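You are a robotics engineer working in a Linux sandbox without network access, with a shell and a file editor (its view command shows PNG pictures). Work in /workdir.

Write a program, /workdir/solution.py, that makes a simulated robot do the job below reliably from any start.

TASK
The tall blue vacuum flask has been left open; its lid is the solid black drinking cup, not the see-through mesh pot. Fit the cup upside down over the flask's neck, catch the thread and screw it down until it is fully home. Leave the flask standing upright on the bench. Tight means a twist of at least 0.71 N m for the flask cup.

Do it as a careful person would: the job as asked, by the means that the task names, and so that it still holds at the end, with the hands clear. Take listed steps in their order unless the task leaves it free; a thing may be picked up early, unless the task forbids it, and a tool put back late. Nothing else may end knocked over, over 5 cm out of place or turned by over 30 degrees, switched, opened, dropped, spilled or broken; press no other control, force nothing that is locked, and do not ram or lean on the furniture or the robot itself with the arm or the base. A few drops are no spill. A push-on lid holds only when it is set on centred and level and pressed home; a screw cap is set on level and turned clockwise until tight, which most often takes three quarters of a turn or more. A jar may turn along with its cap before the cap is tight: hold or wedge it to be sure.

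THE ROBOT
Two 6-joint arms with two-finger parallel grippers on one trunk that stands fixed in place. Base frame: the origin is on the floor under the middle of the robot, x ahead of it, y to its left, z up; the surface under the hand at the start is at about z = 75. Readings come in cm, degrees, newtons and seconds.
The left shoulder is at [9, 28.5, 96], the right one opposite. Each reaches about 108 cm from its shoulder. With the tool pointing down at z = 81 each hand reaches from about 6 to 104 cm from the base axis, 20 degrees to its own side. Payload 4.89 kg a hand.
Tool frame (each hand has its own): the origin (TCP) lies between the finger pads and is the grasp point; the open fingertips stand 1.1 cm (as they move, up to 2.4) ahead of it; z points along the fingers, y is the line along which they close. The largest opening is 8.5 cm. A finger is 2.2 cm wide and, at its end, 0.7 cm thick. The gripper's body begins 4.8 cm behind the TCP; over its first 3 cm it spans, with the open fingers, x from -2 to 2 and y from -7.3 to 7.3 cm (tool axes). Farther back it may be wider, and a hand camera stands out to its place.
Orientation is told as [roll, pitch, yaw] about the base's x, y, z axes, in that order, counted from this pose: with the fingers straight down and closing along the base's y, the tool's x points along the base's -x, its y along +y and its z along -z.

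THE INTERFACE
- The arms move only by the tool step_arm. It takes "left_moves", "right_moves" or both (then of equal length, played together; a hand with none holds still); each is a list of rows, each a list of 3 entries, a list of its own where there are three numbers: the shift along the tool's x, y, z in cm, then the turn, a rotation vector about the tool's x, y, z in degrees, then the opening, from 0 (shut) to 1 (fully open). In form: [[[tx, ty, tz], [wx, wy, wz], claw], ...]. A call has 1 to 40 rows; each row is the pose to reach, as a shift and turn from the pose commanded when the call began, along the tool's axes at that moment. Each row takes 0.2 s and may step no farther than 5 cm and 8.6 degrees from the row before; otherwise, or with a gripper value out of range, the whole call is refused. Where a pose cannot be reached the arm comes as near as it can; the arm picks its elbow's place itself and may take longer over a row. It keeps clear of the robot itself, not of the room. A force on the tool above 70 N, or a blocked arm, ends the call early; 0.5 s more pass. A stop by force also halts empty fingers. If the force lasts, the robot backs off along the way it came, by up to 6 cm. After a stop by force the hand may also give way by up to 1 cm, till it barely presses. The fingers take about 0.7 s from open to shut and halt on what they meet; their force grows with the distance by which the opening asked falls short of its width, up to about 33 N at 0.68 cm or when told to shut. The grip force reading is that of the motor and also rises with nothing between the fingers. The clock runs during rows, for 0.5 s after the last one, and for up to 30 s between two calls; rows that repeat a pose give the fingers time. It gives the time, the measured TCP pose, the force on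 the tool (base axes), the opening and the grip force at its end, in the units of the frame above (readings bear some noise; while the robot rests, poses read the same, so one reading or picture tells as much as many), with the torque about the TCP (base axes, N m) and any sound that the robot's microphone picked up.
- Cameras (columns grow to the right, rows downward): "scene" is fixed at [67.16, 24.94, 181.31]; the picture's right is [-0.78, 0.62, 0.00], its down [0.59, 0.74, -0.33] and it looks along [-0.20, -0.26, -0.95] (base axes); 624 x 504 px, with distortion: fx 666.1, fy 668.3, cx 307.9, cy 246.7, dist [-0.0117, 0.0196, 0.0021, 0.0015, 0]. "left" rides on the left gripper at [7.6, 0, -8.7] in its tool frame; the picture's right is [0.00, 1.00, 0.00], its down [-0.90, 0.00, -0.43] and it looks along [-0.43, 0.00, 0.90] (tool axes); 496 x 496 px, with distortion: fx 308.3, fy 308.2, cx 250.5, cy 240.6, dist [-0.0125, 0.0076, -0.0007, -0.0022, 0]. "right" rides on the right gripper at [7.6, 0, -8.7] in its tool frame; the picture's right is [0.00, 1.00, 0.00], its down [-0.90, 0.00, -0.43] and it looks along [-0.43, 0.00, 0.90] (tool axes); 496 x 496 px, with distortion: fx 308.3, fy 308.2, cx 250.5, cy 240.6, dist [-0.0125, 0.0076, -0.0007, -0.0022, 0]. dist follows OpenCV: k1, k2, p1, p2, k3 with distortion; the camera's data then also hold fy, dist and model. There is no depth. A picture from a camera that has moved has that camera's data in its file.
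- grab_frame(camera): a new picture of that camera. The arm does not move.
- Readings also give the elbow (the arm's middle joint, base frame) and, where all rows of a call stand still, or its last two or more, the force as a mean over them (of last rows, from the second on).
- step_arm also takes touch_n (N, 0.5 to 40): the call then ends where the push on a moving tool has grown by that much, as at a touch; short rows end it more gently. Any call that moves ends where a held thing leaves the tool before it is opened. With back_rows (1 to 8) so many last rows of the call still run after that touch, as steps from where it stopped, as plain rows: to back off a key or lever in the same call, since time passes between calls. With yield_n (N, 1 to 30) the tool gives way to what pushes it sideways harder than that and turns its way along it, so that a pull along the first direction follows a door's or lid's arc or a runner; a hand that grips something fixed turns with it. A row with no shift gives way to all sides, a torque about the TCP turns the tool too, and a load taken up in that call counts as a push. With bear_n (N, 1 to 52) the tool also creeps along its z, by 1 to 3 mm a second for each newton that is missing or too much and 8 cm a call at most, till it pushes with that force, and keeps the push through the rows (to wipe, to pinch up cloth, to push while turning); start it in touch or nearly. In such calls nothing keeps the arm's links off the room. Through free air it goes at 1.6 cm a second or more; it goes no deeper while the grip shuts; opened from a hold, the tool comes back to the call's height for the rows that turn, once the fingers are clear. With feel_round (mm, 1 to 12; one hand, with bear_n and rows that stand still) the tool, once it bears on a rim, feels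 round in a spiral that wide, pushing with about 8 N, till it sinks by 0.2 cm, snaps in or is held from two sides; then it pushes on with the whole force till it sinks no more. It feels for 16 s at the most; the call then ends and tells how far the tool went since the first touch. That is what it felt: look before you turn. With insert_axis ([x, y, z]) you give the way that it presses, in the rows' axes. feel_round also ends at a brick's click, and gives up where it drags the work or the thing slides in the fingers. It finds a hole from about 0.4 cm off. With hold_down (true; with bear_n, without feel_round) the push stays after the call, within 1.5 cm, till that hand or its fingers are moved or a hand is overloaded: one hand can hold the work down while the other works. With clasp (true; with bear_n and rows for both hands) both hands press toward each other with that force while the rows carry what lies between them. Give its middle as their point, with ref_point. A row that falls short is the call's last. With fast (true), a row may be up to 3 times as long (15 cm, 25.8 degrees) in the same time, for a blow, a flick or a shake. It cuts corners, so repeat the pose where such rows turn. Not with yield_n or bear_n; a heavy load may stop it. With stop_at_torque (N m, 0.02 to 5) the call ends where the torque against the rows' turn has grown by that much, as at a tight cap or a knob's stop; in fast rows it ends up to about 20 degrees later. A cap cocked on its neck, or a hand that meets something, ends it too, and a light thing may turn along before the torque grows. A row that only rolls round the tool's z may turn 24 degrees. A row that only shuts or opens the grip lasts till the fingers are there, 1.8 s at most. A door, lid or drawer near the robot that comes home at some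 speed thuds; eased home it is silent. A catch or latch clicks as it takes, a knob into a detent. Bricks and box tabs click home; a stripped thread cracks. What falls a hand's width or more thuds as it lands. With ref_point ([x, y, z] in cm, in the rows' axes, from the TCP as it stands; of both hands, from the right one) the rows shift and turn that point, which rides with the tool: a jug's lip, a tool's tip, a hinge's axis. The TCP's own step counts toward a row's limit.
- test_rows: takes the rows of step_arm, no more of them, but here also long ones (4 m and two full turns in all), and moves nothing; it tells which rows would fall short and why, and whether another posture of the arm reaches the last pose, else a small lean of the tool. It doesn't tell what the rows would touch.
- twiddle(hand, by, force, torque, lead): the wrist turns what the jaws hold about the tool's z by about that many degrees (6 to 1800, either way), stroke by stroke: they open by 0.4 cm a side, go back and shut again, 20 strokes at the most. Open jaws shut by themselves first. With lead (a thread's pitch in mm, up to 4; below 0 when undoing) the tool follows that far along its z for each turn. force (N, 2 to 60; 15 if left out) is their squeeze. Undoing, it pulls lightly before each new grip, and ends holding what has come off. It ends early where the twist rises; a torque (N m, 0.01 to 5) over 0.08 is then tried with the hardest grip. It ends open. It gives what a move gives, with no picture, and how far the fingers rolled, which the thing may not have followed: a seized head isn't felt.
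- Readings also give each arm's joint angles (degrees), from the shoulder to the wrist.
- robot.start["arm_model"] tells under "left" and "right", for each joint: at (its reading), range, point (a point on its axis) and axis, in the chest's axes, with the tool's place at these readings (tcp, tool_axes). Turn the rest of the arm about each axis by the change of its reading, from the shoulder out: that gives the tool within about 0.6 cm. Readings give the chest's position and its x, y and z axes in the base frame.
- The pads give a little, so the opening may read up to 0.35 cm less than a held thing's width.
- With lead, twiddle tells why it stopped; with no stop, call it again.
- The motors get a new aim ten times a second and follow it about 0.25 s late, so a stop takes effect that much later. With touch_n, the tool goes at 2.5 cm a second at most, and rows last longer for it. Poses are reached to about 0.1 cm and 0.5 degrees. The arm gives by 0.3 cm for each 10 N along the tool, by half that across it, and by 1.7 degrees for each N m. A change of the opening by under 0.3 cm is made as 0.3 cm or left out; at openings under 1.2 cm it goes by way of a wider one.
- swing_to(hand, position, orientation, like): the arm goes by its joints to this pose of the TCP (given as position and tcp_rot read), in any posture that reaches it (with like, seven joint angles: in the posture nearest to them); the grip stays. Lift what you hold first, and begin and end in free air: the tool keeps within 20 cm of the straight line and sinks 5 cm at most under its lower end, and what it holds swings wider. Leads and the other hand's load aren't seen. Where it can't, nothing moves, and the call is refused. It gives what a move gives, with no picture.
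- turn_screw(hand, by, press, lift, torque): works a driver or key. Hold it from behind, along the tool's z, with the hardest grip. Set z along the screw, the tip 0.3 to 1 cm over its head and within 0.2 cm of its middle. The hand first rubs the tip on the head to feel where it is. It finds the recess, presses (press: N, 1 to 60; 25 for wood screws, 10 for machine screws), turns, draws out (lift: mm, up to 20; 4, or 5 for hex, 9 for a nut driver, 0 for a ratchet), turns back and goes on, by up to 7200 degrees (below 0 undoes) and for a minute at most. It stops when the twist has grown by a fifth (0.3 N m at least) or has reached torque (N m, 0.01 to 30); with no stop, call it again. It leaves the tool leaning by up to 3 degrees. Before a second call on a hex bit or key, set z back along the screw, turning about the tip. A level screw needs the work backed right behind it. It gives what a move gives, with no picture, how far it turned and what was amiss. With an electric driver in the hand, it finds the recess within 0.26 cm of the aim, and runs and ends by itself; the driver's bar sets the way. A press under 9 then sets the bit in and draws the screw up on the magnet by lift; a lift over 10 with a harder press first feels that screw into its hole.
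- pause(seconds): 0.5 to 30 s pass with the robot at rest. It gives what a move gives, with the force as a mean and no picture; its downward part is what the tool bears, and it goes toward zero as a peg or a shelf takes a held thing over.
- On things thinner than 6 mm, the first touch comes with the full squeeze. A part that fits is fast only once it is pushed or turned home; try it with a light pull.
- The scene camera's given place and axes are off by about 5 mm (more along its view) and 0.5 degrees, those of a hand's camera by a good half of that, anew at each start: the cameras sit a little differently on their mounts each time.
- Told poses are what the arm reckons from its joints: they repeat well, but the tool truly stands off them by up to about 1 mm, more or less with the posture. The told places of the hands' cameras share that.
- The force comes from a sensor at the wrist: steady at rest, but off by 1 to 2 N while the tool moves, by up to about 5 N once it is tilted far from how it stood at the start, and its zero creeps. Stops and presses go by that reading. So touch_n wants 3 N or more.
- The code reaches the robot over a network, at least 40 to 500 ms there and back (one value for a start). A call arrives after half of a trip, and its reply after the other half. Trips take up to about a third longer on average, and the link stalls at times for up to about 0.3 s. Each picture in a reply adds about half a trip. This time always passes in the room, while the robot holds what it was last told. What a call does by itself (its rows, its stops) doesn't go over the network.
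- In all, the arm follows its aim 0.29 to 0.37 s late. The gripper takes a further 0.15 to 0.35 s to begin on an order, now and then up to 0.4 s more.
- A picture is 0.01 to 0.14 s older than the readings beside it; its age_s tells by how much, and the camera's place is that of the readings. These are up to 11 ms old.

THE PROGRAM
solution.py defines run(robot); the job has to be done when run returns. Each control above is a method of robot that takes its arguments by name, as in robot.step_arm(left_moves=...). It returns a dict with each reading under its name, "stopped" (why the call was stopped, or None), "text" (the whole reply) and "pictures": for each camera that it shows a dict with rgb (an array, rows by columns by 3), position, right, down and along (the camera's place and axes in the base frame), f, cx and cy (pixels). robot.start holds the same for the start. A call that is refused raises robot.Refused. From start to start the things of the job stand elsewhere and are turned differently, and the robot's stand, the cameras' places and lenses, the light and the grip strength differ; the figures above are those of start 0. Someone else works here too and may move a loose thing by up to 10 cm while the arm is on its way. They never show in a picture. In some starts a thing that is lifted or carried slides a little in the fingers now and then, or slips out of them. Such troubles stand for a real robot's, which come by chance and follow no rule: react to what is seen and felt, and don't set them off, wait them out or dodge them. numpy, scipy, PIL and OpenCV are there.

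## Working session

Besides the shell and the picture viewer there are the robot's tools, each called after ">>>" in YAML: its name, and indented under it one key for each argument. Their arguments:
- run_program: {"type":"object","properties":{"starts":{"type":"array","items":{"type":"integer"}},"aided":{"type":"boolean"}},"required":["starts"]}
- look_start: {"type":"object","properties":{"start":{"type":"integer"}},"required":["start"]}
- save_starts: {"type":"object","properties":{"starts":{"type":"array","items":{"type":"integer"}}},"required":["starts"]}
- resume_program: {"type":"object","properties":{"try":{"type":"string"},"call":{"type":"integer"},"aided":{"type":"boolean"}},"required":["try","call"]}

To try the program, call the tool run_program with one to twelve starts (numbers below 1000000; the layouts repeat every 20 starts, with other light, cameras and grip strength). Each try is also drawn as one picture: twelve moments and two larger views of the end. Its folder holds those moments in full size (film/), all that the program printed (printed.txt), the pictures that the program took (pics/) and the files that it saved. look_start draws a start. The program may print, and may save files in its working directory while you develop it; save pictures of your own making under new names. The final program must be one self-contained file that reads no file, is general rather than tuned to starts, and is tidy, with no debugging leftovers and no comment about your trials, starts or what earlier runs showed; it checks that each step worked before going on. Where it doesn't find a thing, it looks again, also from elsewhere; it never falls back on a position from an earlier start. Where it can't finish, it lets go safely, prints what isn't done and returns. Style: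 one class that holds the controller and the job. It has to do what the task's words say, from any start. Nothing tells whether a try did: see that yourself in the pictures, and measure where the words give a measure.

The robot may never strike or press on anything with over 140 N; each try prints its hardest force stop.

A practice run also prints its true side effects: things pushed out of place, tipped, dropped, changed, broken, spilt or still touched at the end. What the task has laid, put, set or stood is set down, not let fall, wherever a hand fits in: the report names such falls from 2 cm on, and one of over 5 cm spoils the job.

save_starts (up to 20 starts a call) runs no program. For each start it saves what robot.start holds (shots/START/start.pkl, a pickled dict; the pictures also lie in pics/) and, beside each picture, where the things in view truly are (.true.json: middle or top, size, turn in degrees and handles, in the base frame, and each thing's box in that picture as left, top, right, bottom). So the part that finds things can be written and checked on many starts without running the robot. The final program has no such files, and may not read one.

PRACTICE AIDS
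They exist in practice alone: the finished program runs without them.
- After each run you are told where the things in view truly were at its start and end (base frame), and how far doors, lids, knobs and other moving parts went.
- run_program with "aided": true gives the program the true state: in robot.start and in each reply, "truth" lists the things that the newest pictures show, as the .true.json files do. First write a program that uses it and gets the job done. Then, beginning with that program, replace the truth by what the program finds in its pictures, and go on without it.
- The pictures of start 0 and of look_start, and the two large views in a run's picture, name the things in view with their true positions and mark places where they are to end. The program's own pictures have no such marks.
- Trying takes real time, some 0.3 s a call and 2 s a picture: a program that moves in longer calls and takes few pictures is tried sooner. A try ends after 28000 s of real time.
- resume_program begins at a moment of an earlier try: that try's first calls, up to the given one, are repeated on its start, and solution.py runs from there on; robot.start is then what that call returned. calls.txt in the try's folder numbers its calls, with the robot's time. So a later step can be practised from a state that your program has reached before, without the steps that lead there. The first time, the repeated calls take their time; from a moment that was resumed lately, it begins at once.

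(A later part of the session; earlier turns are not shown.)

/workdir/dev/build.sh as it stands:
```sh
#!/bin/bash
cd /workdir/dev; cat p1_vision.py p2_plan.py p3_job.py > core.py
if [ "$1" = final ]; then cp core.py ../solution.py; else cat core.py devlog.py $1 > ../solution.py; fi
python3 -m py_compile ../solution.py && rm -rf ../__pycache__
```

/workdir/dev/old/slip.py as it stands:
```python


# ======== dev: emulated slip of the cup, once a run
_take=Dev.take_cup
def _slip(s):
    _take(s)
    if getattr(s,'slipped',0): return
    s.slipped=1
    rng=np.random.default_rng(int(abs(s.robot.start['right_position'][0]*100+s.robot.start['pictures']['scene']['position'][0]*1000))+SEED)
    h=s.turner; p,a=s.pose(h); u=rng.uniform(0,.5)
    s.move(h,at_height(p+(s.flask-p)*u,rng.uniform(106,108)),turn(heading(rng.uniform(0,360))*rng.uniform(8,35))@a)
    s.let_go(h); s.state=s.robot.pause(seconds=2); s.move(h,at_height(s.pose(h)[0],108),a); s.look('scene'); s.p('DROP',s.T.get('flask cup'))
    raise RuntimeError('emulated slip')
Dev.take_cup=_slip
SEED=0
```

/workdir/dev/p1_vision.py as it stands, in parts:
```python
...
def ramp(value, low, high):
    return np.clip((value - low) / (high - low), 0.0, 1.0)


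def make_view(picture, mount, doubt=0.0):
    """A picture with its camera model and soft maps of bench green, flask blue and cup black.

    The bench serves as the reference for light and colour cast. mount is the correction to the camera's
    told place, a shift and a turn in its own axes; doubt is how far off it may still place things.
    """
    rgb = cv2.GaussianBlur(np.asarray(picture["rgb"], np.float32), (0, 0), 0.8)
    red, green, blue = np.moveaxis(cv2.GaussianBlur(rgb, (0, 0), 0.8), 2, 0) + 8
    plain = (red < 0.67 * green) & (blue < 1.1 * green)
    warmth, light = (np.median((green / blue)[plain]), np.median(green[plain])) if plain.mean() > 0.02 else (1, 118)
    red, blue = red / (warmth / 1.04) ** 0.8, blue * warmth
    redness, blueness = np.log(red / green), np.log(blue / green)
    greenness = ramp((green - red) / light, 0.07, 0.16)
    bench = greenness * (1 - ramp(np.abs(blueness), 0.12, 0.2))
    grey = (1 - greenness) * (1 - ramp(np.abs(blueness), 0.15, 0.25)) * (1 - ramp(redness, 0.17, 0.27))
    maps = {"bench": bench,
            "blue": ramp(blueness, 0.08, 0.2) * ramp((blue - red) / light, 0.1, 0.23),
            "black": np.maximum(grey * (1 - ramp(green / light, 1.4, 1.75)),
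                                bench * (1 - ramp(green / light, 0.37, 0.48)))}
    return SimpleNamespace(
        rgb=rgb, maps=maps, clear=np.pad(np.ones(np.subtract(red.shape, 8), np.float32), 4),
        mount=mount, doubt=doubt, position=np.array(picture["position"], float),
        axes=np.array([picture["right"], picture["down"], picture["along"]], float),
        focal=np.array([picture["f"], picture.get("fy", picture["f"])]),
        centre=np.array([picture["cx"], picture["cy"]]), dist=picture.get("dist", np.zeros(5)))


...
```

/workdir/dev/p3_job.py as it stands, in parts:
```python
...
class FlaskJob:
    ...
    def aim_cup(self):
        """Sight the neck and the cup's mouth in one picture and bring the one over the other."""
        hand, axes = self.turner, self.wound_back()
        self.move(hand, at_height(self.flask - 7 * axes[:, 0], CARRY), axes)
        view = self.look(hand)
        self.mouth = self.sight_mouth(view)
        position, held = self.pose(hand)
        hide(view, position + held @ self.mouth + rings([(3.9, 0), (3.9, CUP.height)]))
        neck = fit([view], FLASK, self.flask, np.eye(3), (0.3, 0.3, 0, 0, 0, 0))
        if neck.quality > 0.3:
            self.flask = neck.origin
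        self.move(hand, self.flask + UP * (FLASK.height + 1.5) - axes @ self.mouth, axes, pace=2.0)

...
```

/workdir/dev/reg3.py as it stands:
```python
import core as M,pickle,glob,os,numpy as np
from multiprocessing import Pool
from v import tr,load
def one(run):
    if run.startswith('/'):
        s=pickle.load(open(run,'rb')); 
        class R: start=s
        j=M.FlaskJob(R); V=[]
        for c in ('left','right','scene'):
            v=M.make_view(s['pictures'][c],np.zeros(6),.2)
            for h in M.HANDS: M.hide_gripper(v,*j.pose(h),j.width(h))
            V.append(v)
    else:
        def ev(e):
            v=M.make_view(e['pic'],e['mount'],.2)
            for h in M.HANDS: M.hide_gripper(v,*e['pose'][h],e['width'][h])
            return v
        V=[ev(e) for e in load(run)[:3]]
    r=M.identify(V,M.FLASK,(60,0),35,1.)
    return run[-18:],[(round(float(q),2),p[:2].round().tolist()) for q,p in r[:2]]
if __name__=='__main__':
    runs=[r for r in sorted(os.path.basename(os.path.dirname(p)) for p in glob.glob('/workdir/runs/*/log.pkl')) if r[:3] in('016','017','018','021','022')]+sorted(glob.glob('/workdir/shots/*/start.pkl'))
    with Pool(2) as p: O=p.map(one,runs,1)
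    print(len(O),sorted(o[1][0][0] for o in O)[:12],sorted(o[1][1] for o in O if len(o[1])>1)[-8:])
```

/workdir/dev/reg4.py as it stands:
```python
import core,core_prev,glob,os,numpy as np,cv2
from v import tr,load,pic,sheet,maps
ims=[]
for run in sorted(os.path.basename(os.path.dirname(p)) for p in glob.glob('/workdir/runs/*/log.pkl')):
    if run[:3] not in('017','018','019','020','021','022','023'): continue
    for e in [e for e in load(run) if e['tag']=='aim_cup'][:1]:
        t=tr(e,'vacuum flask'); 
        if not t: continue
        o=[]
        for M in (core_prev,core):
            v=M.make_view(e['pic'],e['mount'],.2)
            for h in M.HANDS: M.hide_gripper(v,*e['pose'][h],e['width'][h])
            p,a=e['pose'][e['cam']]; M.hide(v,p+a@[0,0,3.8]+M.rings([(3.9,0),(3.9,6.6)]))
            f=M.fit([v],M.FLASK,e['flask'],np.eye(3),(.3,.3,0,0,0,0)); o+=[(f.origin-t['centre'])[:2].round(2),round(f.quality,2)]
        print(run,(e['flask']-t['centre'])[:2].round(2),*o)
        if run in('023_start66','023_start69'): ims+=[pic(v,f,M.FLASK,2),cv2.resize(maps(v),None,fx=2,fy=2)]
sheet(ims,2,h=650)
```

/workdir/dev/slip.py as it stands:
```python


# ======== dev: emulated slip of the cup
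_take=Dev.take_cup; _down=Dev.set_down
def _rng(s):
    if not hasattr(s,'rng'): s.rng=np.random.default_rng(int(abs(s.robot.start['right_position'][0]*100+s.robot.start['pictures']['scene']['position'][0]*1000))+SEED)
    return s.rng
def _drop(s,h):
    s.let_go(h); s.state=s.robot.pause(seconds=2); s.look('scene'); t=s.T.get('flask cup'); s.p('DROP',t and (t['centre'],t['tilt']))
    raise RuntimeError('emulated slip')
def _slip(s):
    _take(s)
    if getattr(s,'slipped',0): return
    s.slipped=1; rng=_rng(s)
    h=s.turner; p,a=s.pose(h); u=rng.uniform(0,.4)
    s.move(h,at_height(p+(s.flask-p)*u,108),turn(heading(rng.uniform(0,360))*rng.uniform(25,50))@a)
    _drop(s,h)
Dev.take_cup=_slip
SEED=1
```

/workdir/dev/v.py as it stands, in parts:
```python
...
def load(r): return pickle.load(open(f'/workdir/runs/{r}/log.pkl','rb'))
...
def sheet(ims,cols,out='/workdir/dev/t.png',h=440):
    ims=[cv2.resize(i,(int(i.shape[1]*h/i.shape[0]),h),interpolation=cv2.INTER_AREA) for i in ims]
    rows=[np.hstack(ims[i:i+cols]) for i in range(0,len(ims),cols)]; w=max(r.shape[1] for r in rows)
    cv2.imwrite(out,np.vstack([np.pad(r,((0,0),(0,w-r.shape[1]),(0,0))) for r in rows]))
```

View /workdir/dev/t.png

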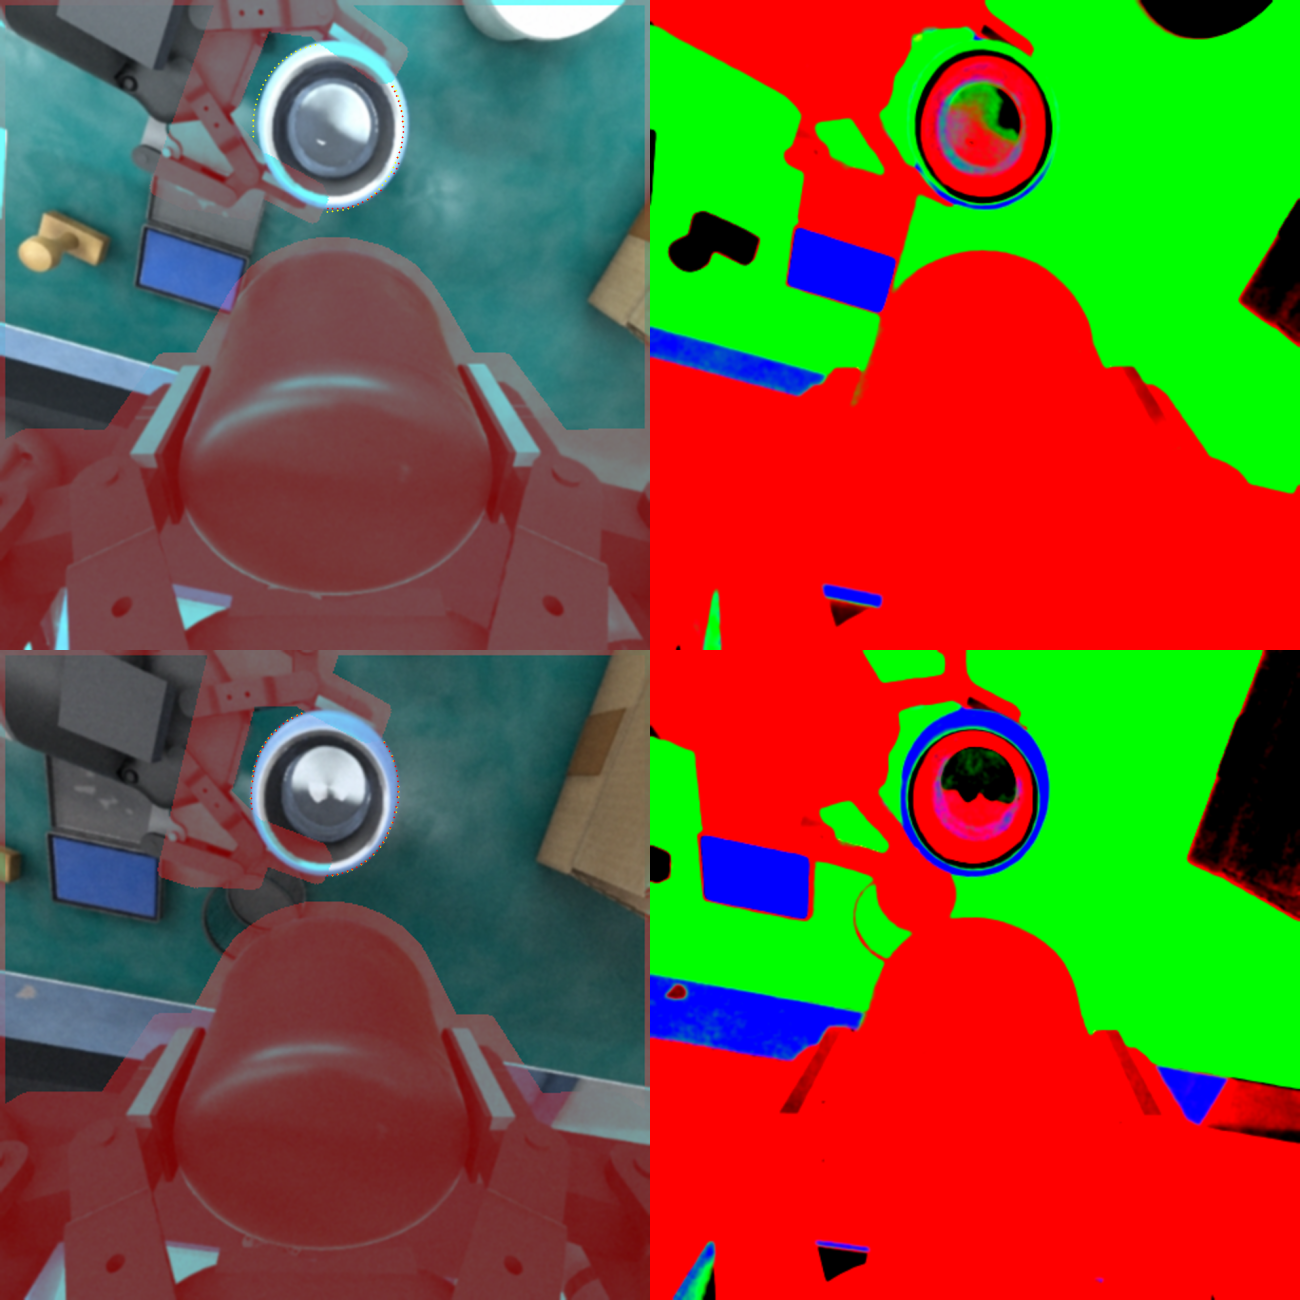

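```bash
cd /workdir/dev; python3 - <<'E'
s=open('p1_vision.py').read()
s=s.replace("greenness = ramp((green - red) / light, 0.07, 0.16)\n","greenness = ramp((green - red) / light, 0.07, 0.16) * (1 - ramp(green, 220, 245))\n")
open('p1_vision.py','w').write(s)
s=open('p3_job.py').read()
s=s.replace("if neck.quality > 0.3:","if neck.quality > 0.5:")
open('p3_job.py','w').write(s)
E
./build.sh; python3 reg4.py | awk '/start66|start52|start62|start42|start60/';  OMP_NUM_THREADS=1 python3 reg.py | grep ' 1 ';  OMP_NUM_THREADS=1 python3 reg3.py
```

```text
017_start42 [-0.03 -0.01] [-0.04 -0.01] 0.6 [-0.03 -0.  ] 1.0
018_start52 [ 0.01 -0.04] [ 0.01 -0.02] 0.49 [ 0.01 -0.03] 0.96
021_start60 [-0.    0.06] [ 0.04 -0.07] 0.89 [ 0.04 -0.07] 1.0
022_start62 [0.04 0.03] [-0.02  0.06] 0.53 [-0.02  0.06] 1.0
023_start66 [ 0.07 -0.  ] [-0.18  0.21] 0.34 [-0.01  0.01] 1.0multiprocessing.pool.RemoteTraceback: 
"""
Traceback (most recent call last):
  File "/workdir/dev/reg.py", line 16, in one
    r=M.identify([ev(e) for e in L[:3]],M.FLASK,(62,0),45,1.); out.append((k,'find',r[0][0],r[1][0] if len(r)>1 else 0))
TypeError: identify() takes 4 positional arguments but 5 were given
"""

The above exception was the direct cause of the following exception:

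Traceback (most recent call last):
  File "/workdir/dev/reg.py", line 34, in <module>
    with Pool(2) as p: O=sum(p.map(one,runs,1),[])
                             ~~~~~^^^^^^^^^^^^
TypeError: identify() takes 4 positional arguments but 5 were given
multiprocessing.pool.RemoteTraceback: 
"""
Traceback (most recent call last):
  File "/workdir/dev/reg3.py", line 19, in one
    r=M.identify(V,M.FLASK,(60,0),35,1.)
TypeError: identify() takes 4 positional arguments but 5 were given
"""

The above exception was the direct cause of the following exception:

Traceback (most recent call last):
  File "/workdir/dev/reg3.py", line 23, in <module>
    with Pool(2) as p: O=p.map(one,runs,1)
                         ~~~~~^^^^^^^^^^^^
TypeError: identify() takes 4 positional arguments but 5 were given
```

```bash
cd /workdir/dev; sed -i 's/M.FLASK,(62,0),45,1.)/M.FLASK,(60,0),35,*[1.]*(1-k))/' reg.py; sed -i 's/35,1\.)/35)/' reg3.py; sed -i "s/'021','022')/'021','022','023')/" reg.py reg3.py; OMP_NUM_THREADS=1 python3 reg.py;  OMP_NUM_THREADS=1 python3 reg3.py; sed -i "s/^MODE=.*/MODE=('neck',)/" odd.py; cat odd.py slip.py | grep -v '^SEED=1$' > both.py; echo 'SEED=2' >> both.py; ./build.sh both.py
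```

```text
find           0 34 q mean 0.84 min 0.65 | e mean 0.27 max 0.40
find           1 34 q mean 0.86 min 0.73 | e mean 0.26 max 0.40
hold_flask0    0 8 q mean 0.56 min 0.43 | e mean 0.32 max 0.73
hold_flask0    1 8 q mean 0.50 min 0.40 | e mean 0.17 max 0.37
hold_flask1    0 34 q mean 0.94 min 0.67 | e mean 0.14 max 0.59
hold_flask1    1 34 q mean 0.93 min 0.70 | e mean 0.14 max 0.59
hold_flask2    0 34 q mean 0.96 min 0.73 | e mean 0.12 max 0.68
hold_flask2    1 34 q mean 0.96 min 0.73 | e mean 0.12 max 0.68
hold_flask3    0 34 q mean 0.97 min 0.77 | e mean 0.11 max 0.56
hold_flask3    1 34 q mean 0.97 min 0.80 | e mean 0.11 max 0.56
inspect_flask  0 44 q mean 0.89 min 0.75 | e mean 0.06 max 0.17
inspect_flask  1 44 q mean 0.91 min 0.71 | e mean 0.06 max 0.17
pick_cup0      0 34 q mean 0.74 min 0.58 | e mean 0.10 max 0.26
pick_cup0      1 34 q mean 0.75 min 0.63 | e mean 0.09 max 0.24
pick_cup1      0 34 q mean 0.65 min 0.53 | e mean 0.07 max 0.17
pick_cup1      1 34 q mean 0.65 min 0.52 | e mean 0.06 max 0.15
pick_cup2      0 34 q mean 0.78 min 0.52 | e mean 0.12 max 0.28
pick_cup2      1 34 q mean 0.79 min 0.44 | e mean 0.13 max 0.31
54 [0.73, 0.75, 0.79, 0.8, 0.8, 0.81, 0.81, 0.82, 0.83, 0.83, 0.83, 0.83] [(0.33, [36.0, 24.0]), (0.33, [60.0, 15.0]), (0.33, [93.0, -14.0]), (0.33, [95.0, -6.0]), (0.35, [95.0, -18.0]), (0.35, [95.0, -18.0]), (0.37, [97.0, -11.0]), (0.4, [95.0, -18.0])]
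```

>>> run_program:
  starts: [64,66,70,73]
  aided: true

```text
start 64: the program ran to its end; ended at 716 s after 314 calls; force stops 0; side effects: none; picture: runs/024_start64/film.png
truly, at the start (base frame, cm): vacuum flask middle [60.2, 7.6, 87.6], turned -31.0 degrees; packing carton back flap middle [57.5, -30.6, 86.8], turned to 4.0 degrees (shut -90.0, open 60.0); packing carton right flap middle [67.3, -16.4, 86.3], turned to 5.0 degrees (shut -90.0, open 60.0); rubber stamp middle [46.0, 37.0, 78.9], turned -100.0 degrees; ink pad middle [50.0, 25.0, 75.8], turned -90.0 degrees; pen pot middle [48.0, 9.0, 79.9], turned 90.0 degrees; packing carton front flap middle [78.7, -29.4, 86.7], turned to 6.0 degrees (shut -90.0, open 60.0); packing carton left flap middle [68.7, -43.8, 86.3], turned to 7.0 degrees (shut -90.0, open 60.0)
truly, at the end (base frame, cm): vacuum flask middle [60.2, 7.5, 87.6], turned -43.0 degrees; packing carton back flap middle [57.5, -30.7, 86.8], turned to 4.0 degrees (shut -90.0, open 60.0); flask cup middle [60.2, 7.5, 98.2], turned 79.0 degrees; rubber stamp middle [46.0, 37.0, 78.9], turned -100.0 degrees; packing carton left flap middle [68.8, -43.9, 86.3], turned to 7.1 degrees (shut -90.0, open 60.0); ink pad middle [50.0, 25.0, 75.8], turned -90.0 degrees
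truly, parts that move: packing carton back flap turns from -90 (shut) to 60 (open) degrees: 4 at the start, 4 to 4 on the way, 4 at the end; packing carton right flap turns from -90 (shut) to 60 (open) degrees: 5 at the start, 0.8 to 5 on the way, 0.8 at the end; packing carton front flap turns from -90 (shut) to 60 (open) degrees: 6 at the start, 6 to 6 on the way, 6 at the end; packing carton left flap turns from -90 (shut) to 60 (open) degrees: 7 at the start, 7 to 7.1 on the way, 7.1 at the end
12.1 take_cup mouth[ 0.01 -0.    3.87] true[ 0.02 -0.14  3.9 ] tilt 0
116.3 MOVED  flask cup [59.5, -6.0, 107.6] [58.3, -13.4, 78.7] 90
116.3 SOUND : thud
119.0 DROP ([58.3, -13.4, 78.7], 90)
Setback: emulated slip.
156.8 inspect_flask right [0.02, 0.02] False 0.9 0.45
173.3 inspect_flask left [0.07, 0.01] False 0.93 0.45
197.6 inspect_cup [48.43, 9.29, 75.0] [47.94, 9.09, 78.3] [0.0, 0.0, 1.0] q 0.35 true [58.3, -13.4, 78.7] -1.0 90
220.5 inspect_cup [58.07, -14.63, 75.0] [58.31, -13.46, 78.7] [-0.03, -1.0, 0.0] q 0.68 true [58.3, -13.4, 78.7] -1.0 90
220.5 plan_grasp right -91.93 15.0 0.42 False False
220.5 plan_rest [44.87, -8.26, 78.7] [0.04, -0.25, -0.97]
245.5 pick_cup 8.53 7.28 0.67/0.07 0.69/0.05 0.83/0.11
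272.3 set_down right [44.9, -9.1, 78.7]
292.4 inspect_flask right [-0.0, 0.01] False 0.92 0.46
309.3 inspect_flask left [0.1, 0.02] False 0.94 0.44
333.6 inspect_cup [47.99, 8.22, 75.0] [47.96, 9.04, 78.3] [0.0, 0.0, 1.0] q 0.33 true [44.9, -9.1, 78.7] 10.0 90
358.2 inspect_cup [44.58, -9.13, 75.0] [44.88, -9.07, 78.7] [0.17, -0.98, 0.0] q 0.9 true [44.9, -9.1, 78.7] 10.0 90
358.2 plan_grasp right 99.97 35.0 0.01 False True
358.2 plan_rest [45.0, -12.0, 79.27] [-0.77, -0.28, -0.57]
382.9 pick_cup 8.53 7.24 0.90/0.05 0.98/0.08 0.76/0.04
411.2 set_down right [45.0, -12.0, 78.3]
431.5 inspect_flask right [-0.0, 0.02] False 0.93 0.37
448.6 inspect_flask left [0.08, 0.02] False 0.97 0.38
475.1 inspect_cup [44.97, -11.88, 75.0] [44.98, -12.02, 78.3] [0.0, 0.0, 1.0] q 0.91 true [45.0, -12.0, 78.3] -33.0 0
475.1 plan_grasp right 80 0.0 0.0 True False
475.1 plan_hold -95.0 False
500.4 hold_flask [0.09, 0.02] 7.36 0.49/0.07 0.94/0.17 0.96/0.20 0.95/0.23
500.4 plan_grasp right 80 0.0 0.0 True False
519.9 pick_cup 7.36 7.36 0.96/0.05 0.74/0.08 0.86/0.02
523.8 take_cup mouth[ 0.04 -0.    3.78] true[0.09 0.01 3.84] tilt 0
530.4 aim_cup [0.08, -0.06] mouth[0.16 0.   3.67] true[0.06 0.06 3.86] tilt 0
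532.0 MOVED seat_cup flask cup [60.2, 7.6, 104.9] [60.3, 7.6, 98.6] 0
534.7 DROP ([60.3, 7.6, 98.6], 0)
534.7 seat_cup 26.77
Setback: emulated slip.
577.9 inspect_flask right [0.02, 0.04] True 0.45 0.78
595.1 inspect_flask left [0.08, 0.02] True 0.41 0.81
595.1 plan_hold -95.0 False
617.0 hold_flask [0.1, 0.01] 7.36 0.37/0.27 0.67/0.32 0.67/0.34
676.8 screw_cup 0.91 19.81 200:0.07 137:-0.40 2:0.30 4:0.53 4:0.66 3:0.76 3:0.85 4:0.59 2:0.91 4:0.46
716.0 inspect_flask right [0.01, 0.09] True 0.43 0.81
Done: the cup is screwed home on the flask with 0.91 N m.
716.0 end

start 66: the program ran to its end; ended at 1313 s after 530 calls; force stops 0; side effects: none; picture: runs/024_start66/film.png
truly, at the start (base frame, cm): vacuum flask middle [54.4, 15.5, 87.6], turned 174.0 degrees; packing carton right flap middle [57.3, -16.4, 86.3], turned to 5.0 degrees (shut -90.0, open 60.0); packing carton back flap middle [47.5, -30.6, 86.8], turned to 4.0 degrees (shut -90.0, open 60.0); marker pen middle [58.0, 29.0, 75.9], turned 110.0 degrees; white tub lid middle [70.0, 5.0, 82.9], turned 90.0 degrees; ink pad middle [40.0, 25.0, 75.8], turned -90.0 degrees; rubber stamp middle [36.0, 37.0, 78.9], turned -100.0 degrees; pen pot middle [38.0, 9.0, 79.9], turned 90.0 degrees; flask cup middle [50.0, -7.0, 78.3], turned 90.0 degrees; packing carton front flap middle [68.7, -29.4, 86.7], turned to 6.0 degrees (shut -90.0, open 60.0)
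truly, at the end (base frame, cm): vacuum flask middle [54.4, 15.4, 87.6], turned 170.0 degrees; packing carton back flap middle [47.5, -30.6, 86.8], turned to 4.0 degrees (shut -90.0, open 60.0); flask cup middle [54.4, 15.4, 98.2], turned 120.0 degrees; packing carton left flap middle [58.7, -43.8, 86.3], turned to 7.0 degrees (shut -90.0, open 60.0); rubber stamp middle [36.0, 37.0, 78.9], turned -100.0 degrees; packing carton right flap middle [57.3, -16.4, 86.3], turned to 5.0 degrees (shut -90.0, open 60.0); packing carton front flap middle [68.7, -29.4, 86.7], turned to 6.0 degrees (shut -90.0, open 60.0); job card middle [40.0, 51.0, 75.0], turned -94.0 degrees
truly, parts that move: packing carton right flap turns from -90 (shut) to 60 (open) degrees: 5 at the start, 5 to 5 on the way, 5 at the end; packing carton back flap turns from -90 (shut) to 60 (open) degrees: 4 at the start, 4 to 4 on the way, 4 at the end; packing carton front flap turns from -90 (shut) to 60 (open) degrees: 6 at the start, 6 to 6 on the way, 6 at the end; packing carton left flap turns from -90 (shut) to 60 (open) degrees: 7 at the start, 7 to 7 on the way, 7 at the end
72.0 180
635.6 plan_grasp right 120 35.0 0.0 False True
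635.6 plan_rest [33.17, -8.04, 78.7] [-0.14, -0.81, -0.57]
662.7 pick_cup 8.53 7.37 0.62/0.12 0.95/0.02 0.53/0.14
Setback: the cup slipped from the right hand.
700.9 inspect_flask right [0.03, -0.06] False 0.91 0.44
719.7 inspect_flask left [0.1, -0.0] False 0.93 0.44
747.6 inspect_cup [38.43, 9.43, 75.0] [37.95, 9.02, 78.3] [0.0, 0.0, 1.0] q 0.37 true [34.3, -4.5, 78.3] -152.0 180
775.6 inspect_cup [32.43, -5.28, 75.0] [34.27, -4.52, 78.3] [0.0, 0.0, -1.0] q 0.94 true [34.3, -4.5, 78.3] -152.0 180
775.6 plan_grasp right 120 35.0 0.0 False True
775.6 plan_rest [36.48, -8.16, 78.7] [-0.41, -0.71, -0.57]
801.9 pick_cup 8.53 7.37 0.62/0.13 0.93/0.07 0.53/0.14
831.6 set_down right [35.8, -8.9, 78.7]
854.7 inspect_flask right [0.04, -0.04] False 0.9 0.43
873.3 inspect_flask left [0.1, 0.01] False 0.94 0.43
899.6 inspect_cup [38.44, 9.41, 75.0] [37.95, 8.98, 78.3] [0.0, 0.0, 1.0] q 0.35 true [35.8, -8.9, 78.7] 150.0 90
927.0 inspect_cup [35.61, -8.61, 75.0] [35.75, -8.92, 78.7] [-0.5, -0.87, 0.0] q 0.86 true [35.8, -8.9, 78.7] 150.0 90
927.0 plan_grasp left 60.25 35.0 0.01 False True
927.0 plan_rest [36.0, -6.0, 79.27] [0.14, 0.81, -0.57]
952.9 pick_cup 7.25 8.53 0.88/0.11 0.94/0.04 0.75/0.05
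986.7 set_down left [36.0, -5.9, 78.3]
1009.7 inspect_flask right [0.03, -0.07] False 0.93 0.44
1028.1 inspect_flask left [0.11, 0.01] False 0.95 0.44
1056.1 inspect_cup [36.1, -5.55, 75.0] [35.96, -5.91, 78.3] [0.0, 0.0, 1.0] q 0.88 true [36.0, -5.9, 78.3] 2.0 0
1056.1 plan_grasp right 90 0.0 0.0 True False
1056.1 plan_hold -100.0 False
1083.5 hold_flask [0.07, 0.01] 7.31 0.53/0.06 0.95/0.04 0.99/0.06 0.98/0.07
1083.5 plan_grasp right 90 0.0 0.0 True False
1105.0 pick_cup 7.31 7.37 0.96/0.09 0.89/0.05 0.83/0.02
1109.4 take_cup mouth[ 0.03 -0.    3.7 ] true[-0.02  0.03  3.82] tilt 0
1116.5 aim_cup [-0.01, 0.01] mouth[0.07 0.   3.67] true[-0.02 -0.02  3.78] tilt 0
1118.3 MOVED seat_cup flask cup [54.3, 15.5, 104.9] [54.4, 15.5, 98.6] 0
1121.0 DROP ([54.4, 15.5, 98.6], 0)
1121.0 seat_cup 26.76
Setback: emulated slip.
1169.7 inspect_flask right [0.02, -0.05] True 0.42 0.73
1188.3 inspect_flask left [0.06, 0.02] True 0.43 0.8
1188.3 plan_hold -100.0 False
1212.2 hold_flask [0.1, 0.02] 7.31 0.38/0.18 0.64/0.23 0.69/0.27
1270.3 screw_cup 0.97 19.78 200:0.07 136:-0.29 3:0.39 4:0.60 4:0.71 3:0.90 3:0.97
1312.8 inspect_flask right [-0.01, -0.02] True 0.4 0.74
Done: the cup is screwed home on the flask with 0.97 N m.
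1312.8 end

start 70: the program ran to its end; ended at 2935 s after 1191 calls; force stops 0; side effects: none; picture: runs/024_start70/film.png
truly, at the start (base frame, cm): vacuum flask middle [60.5, 14.9, 87.6], turned 129.0 degrees; packing carton right flap middle [62.3, -16.4, 86.3], turned to 5.0 degrees (shut -90.0, open 60.0); packing carton back flap middle [52.5, -30.6, 86.8], turned to 4.0 degrees (shut -90.0, open 60.0); packing carton front flap middle [73.7, -29.4, 86.7], turned to 6.0 degrees (shut -90.0, open 60.0); flask cup middle [55.0, -7.0, 78.3], turned 90.0 degrees; packing carton left flap middle [63.7, -43.8, 86.3], turned to 7.0 degrees (shut -90.0, open 60.0); packing carton middle [63.0, -30.0, 78.1], turned 93.0 degrees; rubber stamp middle [41.0, 37.0, 78.9], turned -100.0 degrees; white tub lid middle [75.0, 5.0, 82.9], turned 90.0 degrees
truly, at the end (base frame, cm): vacuum flask middle [60.5, 14.9, 87.6], turned 129.0 degrees; packing carton back flap middle [52.5, -30.6, 86.8], turned to 4.0 degrees (shut -90.0, open 60.0); packing carton left flap middle [63.7, -43.8, 86.3], turned to 7.0 degrees (shut -90.0, open 60.0); rubber stamp middle [41.0, 37.0, 78.9], turned -100.0 degrees; packing carton right flap middle [62.3, -16.4, 86.3], turned to 5.0 degrees (shut -90.0, open 60.0); job card middle [45.0, 51.0, 75.0], turned -94.0 degrees
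truly, parts that move: packing carton right flap turns from -90 (shut) to 60 (open) degrees: 5 at the start, 5 to 5 on the way, 5 at the end; packing carton back flap turns from -90 (shut) to 60 (open) degrees: 4 at the start, 4 to 4 on the way, 4 at the end; packing carton front flap turns from -90 (shut) to 60 (open) degrees: 6 at the start, 6 to 6 on the way, 6 at the end; packing carton left flap turns from -90 (shut) to 60 (open) degrees: 7 at the start, 7 to 7 on the way, 7 at the end
] False 0.94 0.44
2148.3 inspect_cup [42.76, 10.7, 75.0] [42.78, 9.04, 78.3] [0.0, 0.0, 1.0] q 0.32 true [57.2, 0.5, 107.6] 85.0 33
2152.0 inspect_cup ?
2172.6 inspect_cup [49.38, 23.21, 75.0] [48.08, 23.49, 78.7] [0.02, 1.0, 0.0] q 0.35 true [57.2, 0.5, 107.6] 85.0 33
2195.9 inspect_cup [25.0, 19.0, 75.0] [23.59, 19.13, 78.7] [-1.0, -0.0, 0.0] q 0.15 true [57.2, 0.5, 107.6] 85.0 33
2233.4 inspect_cup [23.73, -20.62, 75.0] [23.21, -20.55, 78.7] [0.38, -0.92, 0.0] q 0.11 true [57.2, 0.5, 107.6] 85.0 33
Setback: the cup can't be seen.
2321.1 inspect_flask right [0.04, -0.01] False 0.89 0.49
2338.2 inspect_flask left [-0.01, 0.07] False 0.94 0.45
2364.0 inspect_cup [42.76, 10.69, 75.0] [42.79, 9.08, 78.3] [0.0, 0.0, 1.0] q 0.31 true [57.2, 0.5, 107.6] 85.0 33
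2367.1 inspect_cup ?
2387.7 inspect_cup [47.68, 25.13, 75.0] [47.97, 26.12, 78.7] [-0.07, -1.0, 0.0] q 0.42 true [57.2, 0.5, 107.6] 85.0 33
2411.2 inspect_cup [25.0, 19.0, 75.0] [23.57, 19.37, 78.7] [-1.0, -0.0, 0.0] q 0.15 true [57.2, 0.5, 107.6] 85.0 33
2444.0 inspect_cup [25.0, -23.0, 75.0] [23.68, -23.77, 78.7] [0.03, 1.0, 0.0] q 0.13 true [57.2, 0.5, 107.6] 85.0 33
Setback: the cup can't be seen.
2527.6 inspect_flask right [0.03, -0.01] False 0.89 0.49
2544.6 inspect_flask left [-0.02, 0.08] False 0.95 0.45
2570.2 inspect_cup [42.78, 10.66, 75.0] [42.77, 9.04, 78.3] [0.0, 0.0, 1.0] q 0.33 true [57.2, 0.5, 107.6] 85.0 33
2574.3 inspect_cup ?
2594.9 inspect_cup [49.02, 23.59, 75.0] [48.05, 23.51, 78.7] [-0.09, -1.0, 0.0] q 0.37 true [57.2, 0.5, 107.6] 85.0 33
2618.3 inspect_cup [25.0, 19.0, 75.0] [23.54, 19.0, 78.7] [-1.0, -0.0, 0.0] q 0.16 true [57.2, 0.5, 107.6] 85.0 33
2655.2 inspect_cup [25.0, -23.0, 75.0] [23.63, -23.4, 78.7] [-1.0, -0.07, 0.0] q 0.16 true [57.2, 0.5, 107.6] 85.0 33
Setback: the cup can't be seen.
2744.8 inspect_flask right [0.03, -0.03] False 0.9 0.5
2762.1 inspect_flask left [-0.01, 0.07] False 0.94 0.44
2787.4 inspect_cup [42.8, 10.67, 75.0] [42.75, 9.06, 78.3] [0.0, 0.0, 1.0] q 0.33 true [57.2, 0.5, 107.6] 85.0 33
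2791.0 inspect_cup ?
2811.6 inspect_cup [49.39, 23.22, 75.0] [48.06, 23.39, 78.7] [-0.02, -1.0, 0.0] q 0.36 true [57.2, 0.5, 107.6] 85.0 33
2834.3 inspect_cup [25.0, 19.0, 75.0] [23.58, 20.17, 78.7] [-1.0, -0.01, 0.0] q 0.16 true [57.2, 0.5, 107.6] 85.0 33
2869.9 inspect_cup [25.0, -23.0, 75.0] [23.63, -22.07, 78.7] [0.99, 0.13, 0.0] q 0.1 true [57.2, 0.5, 107.6] 85.0 33
Setback: the cup can't be seen.
Not done: the cup is not screwed tight on the flask.
2934.6 end

start 73: the program ran to its end; ended at 2439 s after 1052 calls; force stops 0; side effects: flask/cap is still touched; picture: runs/024_start73/film.png
truly, at the start (base frame, cm): vacuum flask middle [53.0, 4.1, 87.6], turned 33.0 degrees; packing carton right flap middle [57.3, -16.4, 86.3], turned to 5.0 degrees (shut -90.0, open 60.0); packing carton back flap middle [47.5, -30.6, 86.8], turned to 4.0 degrees (shut -90.0, open 60.0); packing carton front flap middle [68.7, -29.4, 86.7], turned to 6.0 degrees (shut -90.0, open 60.0); flask cup middle [50.0, -7.0, 78.3], turned 90.0 degrees; packing carton left flap middle [58.7, -43.8, 86.3], turned to 7.0 degrees (shut -90.0, open 60.0); white tub lid middle [70.0, 5.0, 82.9], turned 90.0 degrees; packing carton middle [58.0, -30.0, 78.1], turned 93.0 degrees; pen pot middle [38.0, 9.0, 79.9], turned 90.0 degrees; marker pen middle [58.0, 29.0, 75.9], turned 110.0 degrees; white parts tub middle [70.0, 5.0, 79.0], turned 90.0 degrees; ink pad middle [40.0, 25.0, 75.8], turned -90.0 degrees
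truly, at the end (base frame, cm): vacuum flask middle [53.0, 4.1, 87.6], turned 32.0 degrees; packing carton back flap middle [47.5, -30.6, 86.8], turned to 4.0 degrees (shut -90.0, open 60.0); packing carton left flap middle [58.7, -43.8, 86.3], turned to 7.0 degrees (shut -90.0, open 60.0); rubber stamp middle [36.0, 37.0, 78.9], turned -100.0 degrees; packing carton right flap middle [57.3, -16.4, 86.3], turned to 5.0 degrees (shut -90.0, open 60.0); packing carton front flap middle [68.7, -29.4, 86.7], turned to 6.0 degrees (shut -90.0, open 60.0); ink pad middle [40.0, 25.0, 75.8], turned -90.0 degrees; job card middle [40.0, 51.0, 75.0], turned -94.0 degrees
truly, parts that move: packing carton right flap turns from -90 (shut) to 60 (open) degrees: 5 at the start, 5 to 5 on the way, 5 at the end; packing carton back flap turns from -90 (shut) to 60 (open) degrees: 4 at the start, 4 to 4 on the way, 4 at the end; packing carton front flap turns from -90 (shut) to 60 (open) degrees: 6 at the start, 6 to 6 on the way, 6 at the end; packing carton left flap turns from -90 (shut) to 60 (open) degrees: 7 at the start, 7 to 7 on the way, 7 at the end
lask right [0.08, -0.08] False 0.93 0.44
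1597.4 inspect_flask left [0.09, 0.01] False 0.96 0.44
1621.1 inspect_cup [38.54, 8.86, 75.0] [37.91, 9.13, 78.3] [0.0, 0.0, 1.0] q 0.36 true [20.1, 10.8, 78.1] 67.0 70
1641.6 inspect_cup [43.6, 23.26, 75.0] [43.08, 24.73, 78.7] [-1.0, 0.09, 0.0] q 0.33 true [20.1, 10.8, 78.1] 67.0 70
1662.5 inspect_cup [43.0, 29.0, 75.0] [43.18, 27.1, 78.7] [0.01, 1.0, 0.0] q 0.38 true [20.1, 10.8, 78.1] 67.0 70
Setback: the cup can't be seen.
1751.5 inspect_flask right [0.08, -0.09] False 0.95 0.44
1767.6 inspect_flask left [0.1, 0.01] False 0.97 0.44
1790.1 inspect_cup [38.54, 8.83, 75.0] [37.91, 9.13, 78.3] [0.0, 0.0, 1.0] q 0.37 true [20.1, 10.8, 78.1] 68.0 71
1812.2 inspect_cup [43.57, 23.29, 75.0] [43.15, 23.44, 78.7] [-0.01, 1.0, 0.0] q 0.37 true [20.0, 10.8, 78.1] 68.0 71
1833.6 inspect_cup [43.0, 29.0, 75.0] [43.19, 27.06, 78.7] [-0.04, 1.0, 0.0] q 0.39 true [20.0, 10.8, 78.1] 68.0 71
Setback: the cup can't be seen.
1928.8 inspect_flask right [0.07, -0.08] False 0.93 0.44
1945.5 inspect_flask left [0.1, 0.01] False 0.97 0.44
1967.7 inspect_cup [38.52, 8.86, 75.0] [37.92, 9.14, 78.3] [0.0, 0.0, 1.0] q 0.37 true [20.0, 10.8, 78.1] 68.0 71
1988.8 inspect_cup [43.63, 23.28, 75.0] [43.29, 24.76, 78.7] [1.0, -0.08, 0.0] q 0.36 true [20.0, 10.8, 78.1] 68.0 71
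2009.5 inspect_cup [43.0, 29.0, 75.0] [43.15, 27.06, 78.7] [-0.01, 1.0, 0.0] q 0.39 true [20.0, 10.8, 78.1] 68.0 71
Setback: the cup can't be seen.
2100.0 inspect_flask right [0.09, -0.08] False 0.94 0.44
2116.9 inspect_flask left [0.09, 0.01] False 0.97 0.44
2140.5 inspect_cup [38.53, 8.83, 75.0] [37.94, 9.13, 78.3] [0.0, 0.0, 1.0] q 0.37 true [20.0, 10.8, 78.1] 68.0 72
2161.0 inspect_cup [43.62, 23.25, 75.0] [43.19, 23.47, 78.7] [0.0, 1.0, 0.0] q 0.38 true [20.0, 10.8, 78.1] 68.0 72
2182.9 inspect_cup [43.0, 29.0, 75.0] [43.17, 27.04, 78.7] [0.0, 1.0, 0.0] q 0.39 true [20.0, 10.8, 78.1] 68.0 72
Setback: the cup can't be seen.
2275.8 inspect_flask right [0.09, -0.07] False 0.93 0.44
2291.7 inspect_flask left [0.09, -0.0] False 0.96 0.44
2313.2 inspect_cup [38.58, 8.87, 75.0] [37.91, 9.13, 78.3] [0.0, 0.0, 1.0] q 0.34 true [20.0, 10.8, 78.1] 69.0 72
2334.8 inspect_cup [43.58, 23.34, 75.0] [43.15, 23.37, 78.7] [-0.01, -1.0, 0.0] q 0.33 true [20.0, 10.8, 78.1] 69.0 72
2356.9 inspect_cup [43.0, 29.0, 75.0] [43.15, 27.08, 78.7] [-0.04, 1.0, 0.0] q 0.41 true [20.0, 10.8, 78.1] 69.0 72
Setback: the cup can't be seen.
Not done: the cup is not screwed tight on the flask.
2439.0 end
```

```bash
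cd /workdir; for s in 70 73 66; do echo == $s; grep -v -E 'inspect_flask|plan_hold|hold_flask|q 0.[0-3]' runs/024_start$s/printed.txt | head -24 | cut -c1-170; done; cd dev; python3 - <<'E'
from v import *
ims=[]
for r in ('024_start70','024_start73'):
    L=load(r); S=[e for e in L if e['cam']=='scene']
    ims+=[np.asarray(e['pic']['rgb'])[:,:,::-1] for e in (S[0],S[2])]
sheet(ims,2,h=504)
E
```

```text
== 70
 64.7 inspect_cup [54.86, -7.01, 75.0] [54.98, -7.02, 78.3] [0.0, 0.0, 1.0] q 0.88 true [55.0, -7.0, 78.3] 90.0 0
 64.7 plan_grasp right 50 0.0 0.01 True False
 89.1 plan_grasp right 50 0.0 0.01 True False
110.0 pick_cup 7.2 7.36 0.82/0.08 0.63/0.09 0.78/0.15
114.0 take_cup mouth[-0.02  0.    3.83] true[-0.06  0.03  3.84] tilt 0
118.0 SOUND : thud
120.7 DROP ([57.2, 0.5, 107.6], 33)
Setback: emulated slip.
205.9 inspect_cup ?
Setback: the cup can't be seen.
418.3 inspect_cup ?
438.9 inspect_cup [47.67, 25.13, 75.0] [48.01, 25.19, 78.7] [1.0, 0.02, 0.0] q 0.4 true [57.2, 0.5, 107.6] 85.0 33
Setback: the cup can't be seen.
626.1 inspect_cup ?
Setback: the cup can't be seen.
849.4 inspect_cup ?
Setback: the cup can't be seen.
1071.1 inspect_cup ?
Setback: the cup can't be seen.
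1299.1 inspect_cup ?
Setback: the cup can't be seen.
1515.6 inspect_cup ?
Setback: the cup can't be seen.
1725.9 inspect_cup ?
== 73
 60.6 inspect_cup [50.07, -7.06, 75.0] [50.06, -7.09, 78.3] [0.0, 0.0, 1.0] q 0.87 true [50.0, -7.0, 78.3] 90.0 0
 60.6 plan_grasp right 40 0.0 0.04 True False
 83.8 plan_grasp right 40 0.0 0.04 True False
103.5 pick_cup 7.23 7.2 0.71/0.12 0.67/0.05 0.84/0.18
107.2 take_cup mouth[ 0.02 -0.    3.71] true[0.01 0.05 3.78] tilt 0
110.7 MOVED  flask cup [50.4, -3.0, 106.6] [22.1, 9.0, 78.7] 88
110.7 SOUND : thud
113.3 MOVED  flask cup [22.1, 9.0, 78.7] [20.8, 11.0, 78.5] 85
113.3 DROP ([20.8, 11.0, 78.5], 85)
Setback: emulated slip.
Setback: the cup can't be seen.
Setback: the cup can't be seen.
Setback: the cup can't be seen.
Setback: the cup can't be seen.
943.8 inspect_cup [43.0, 29.0, 75.0] [43.15, 27.11, 78.7] [-0.01, 1.0, 0.0] q 0.41 true [20.3, 10.8, 78.2] 65.0 66
Setback: the cup can't be seen.
1131.7 inspect_cup [43.0, 29.0, 75.0] [43.15, 27.07, 78.7] [-0.01, 1.0, 0.0] q 0.41 true [20.2, 10.8, 78.2] 64.0 67
Setback: the cup can't be seen.
1285.0 inspect_cup [43.54, 23.24, 75.0] [43.16, 23.48, 78.7] [-0.01, 1.0, 0.0] q 0.4 true [20.2, 10.8, 78.1] 65.0 68
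Setback: the cup can't be seen.
Setback: the cup can't be seen.
Setback: the cup can't be seen.
Setback: the cup can't be seen.
Setback: the cup can't be seen.
== 66
 68.6 inspect_cup [50.12, -6.7, 75.0] [49.96, -7.06, 78.3] [0.0, 0.0, 1.0] q 0.85 true [50.0, -7.0, 78.3] 90.0 0
 68.6 plan_grasp right 50 0.0 0.01 True False
 94.9 plan_grasp right 50 0.0 0.01 True False
116.4 pick_cup 7.31 7.37 0.88/0.09 0.75/0.03 0.83/0.17
120.7 take_cup mouth[ 0.06 -0.    3.76] true[0.01 0.03 3.83] tilt 0
125.2 MOVED  flask cup [49.8, -6.0, 107.6] [45.4, 6.2, 78.3] 180
125.2 SOUND : thud
128.0 DROP ([45.4, 6.2, 78.3], 180)
Setback: emulated slip.
216.8 inspect_cup [45.66, 5.59, 75.0] [45.39, 6.21, 78.3] [0.0, 0.0, -1.0] q 0.9 true [45.4, 6.2, 78.3] -21.0 180
216.8 plan_grasp right 140 35.0 0.17 False True
216.8 plan_rest [39.48, -11.16, 78.7] [-0.41, -0.71, -0.57]
243.8 pick_cup 8.47 7.31 0.28/0.14 0.62/0.02 0.56/0.11
266.7 MOVED set_down flask cup [39.0, -12.1, 78.8] [38.9, -11.8, 78.7] 90
274.0 set_down right [38.9, -11.8, 78.7]
367.5 inspect_cup [38.55, -10.98, 75.0] [38.89, -11.81, 78.7] [-0.49, -0.87, 0.0] q 0.87 true [38.9, -11.8, 78.7] -30.0 90
367.5 plan_grasp left 60.64 35.0 0.01 False True
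367.5 plan_rest [39.0, -6.0, 79.27] [0.14, 0.81, -0.57]
392.2 pick_cup 7.25 8.53 0.95/0.13 0.94/0.02 0.83/0.04
396.4 MOVED  flask cup [38.8, -11.8, 78.7] [38.8, -11.3, 78.7] 90
Setback: the cup slipped from the left hand.
499.3 inspect_cup [38.74, -11.54, 75.0] [38.73, -11.28, 78.7] [-0.51, -0.86, 0.0] q 0.86 true [38.8, -11.3, 78.7] -31.0 90
499.3 plan_grasp left 59.47 35.0 0.01 False True
499.3 plan_rest [39.0, -6.0, 79.27] [0.14, 0.81, -0.57]
```

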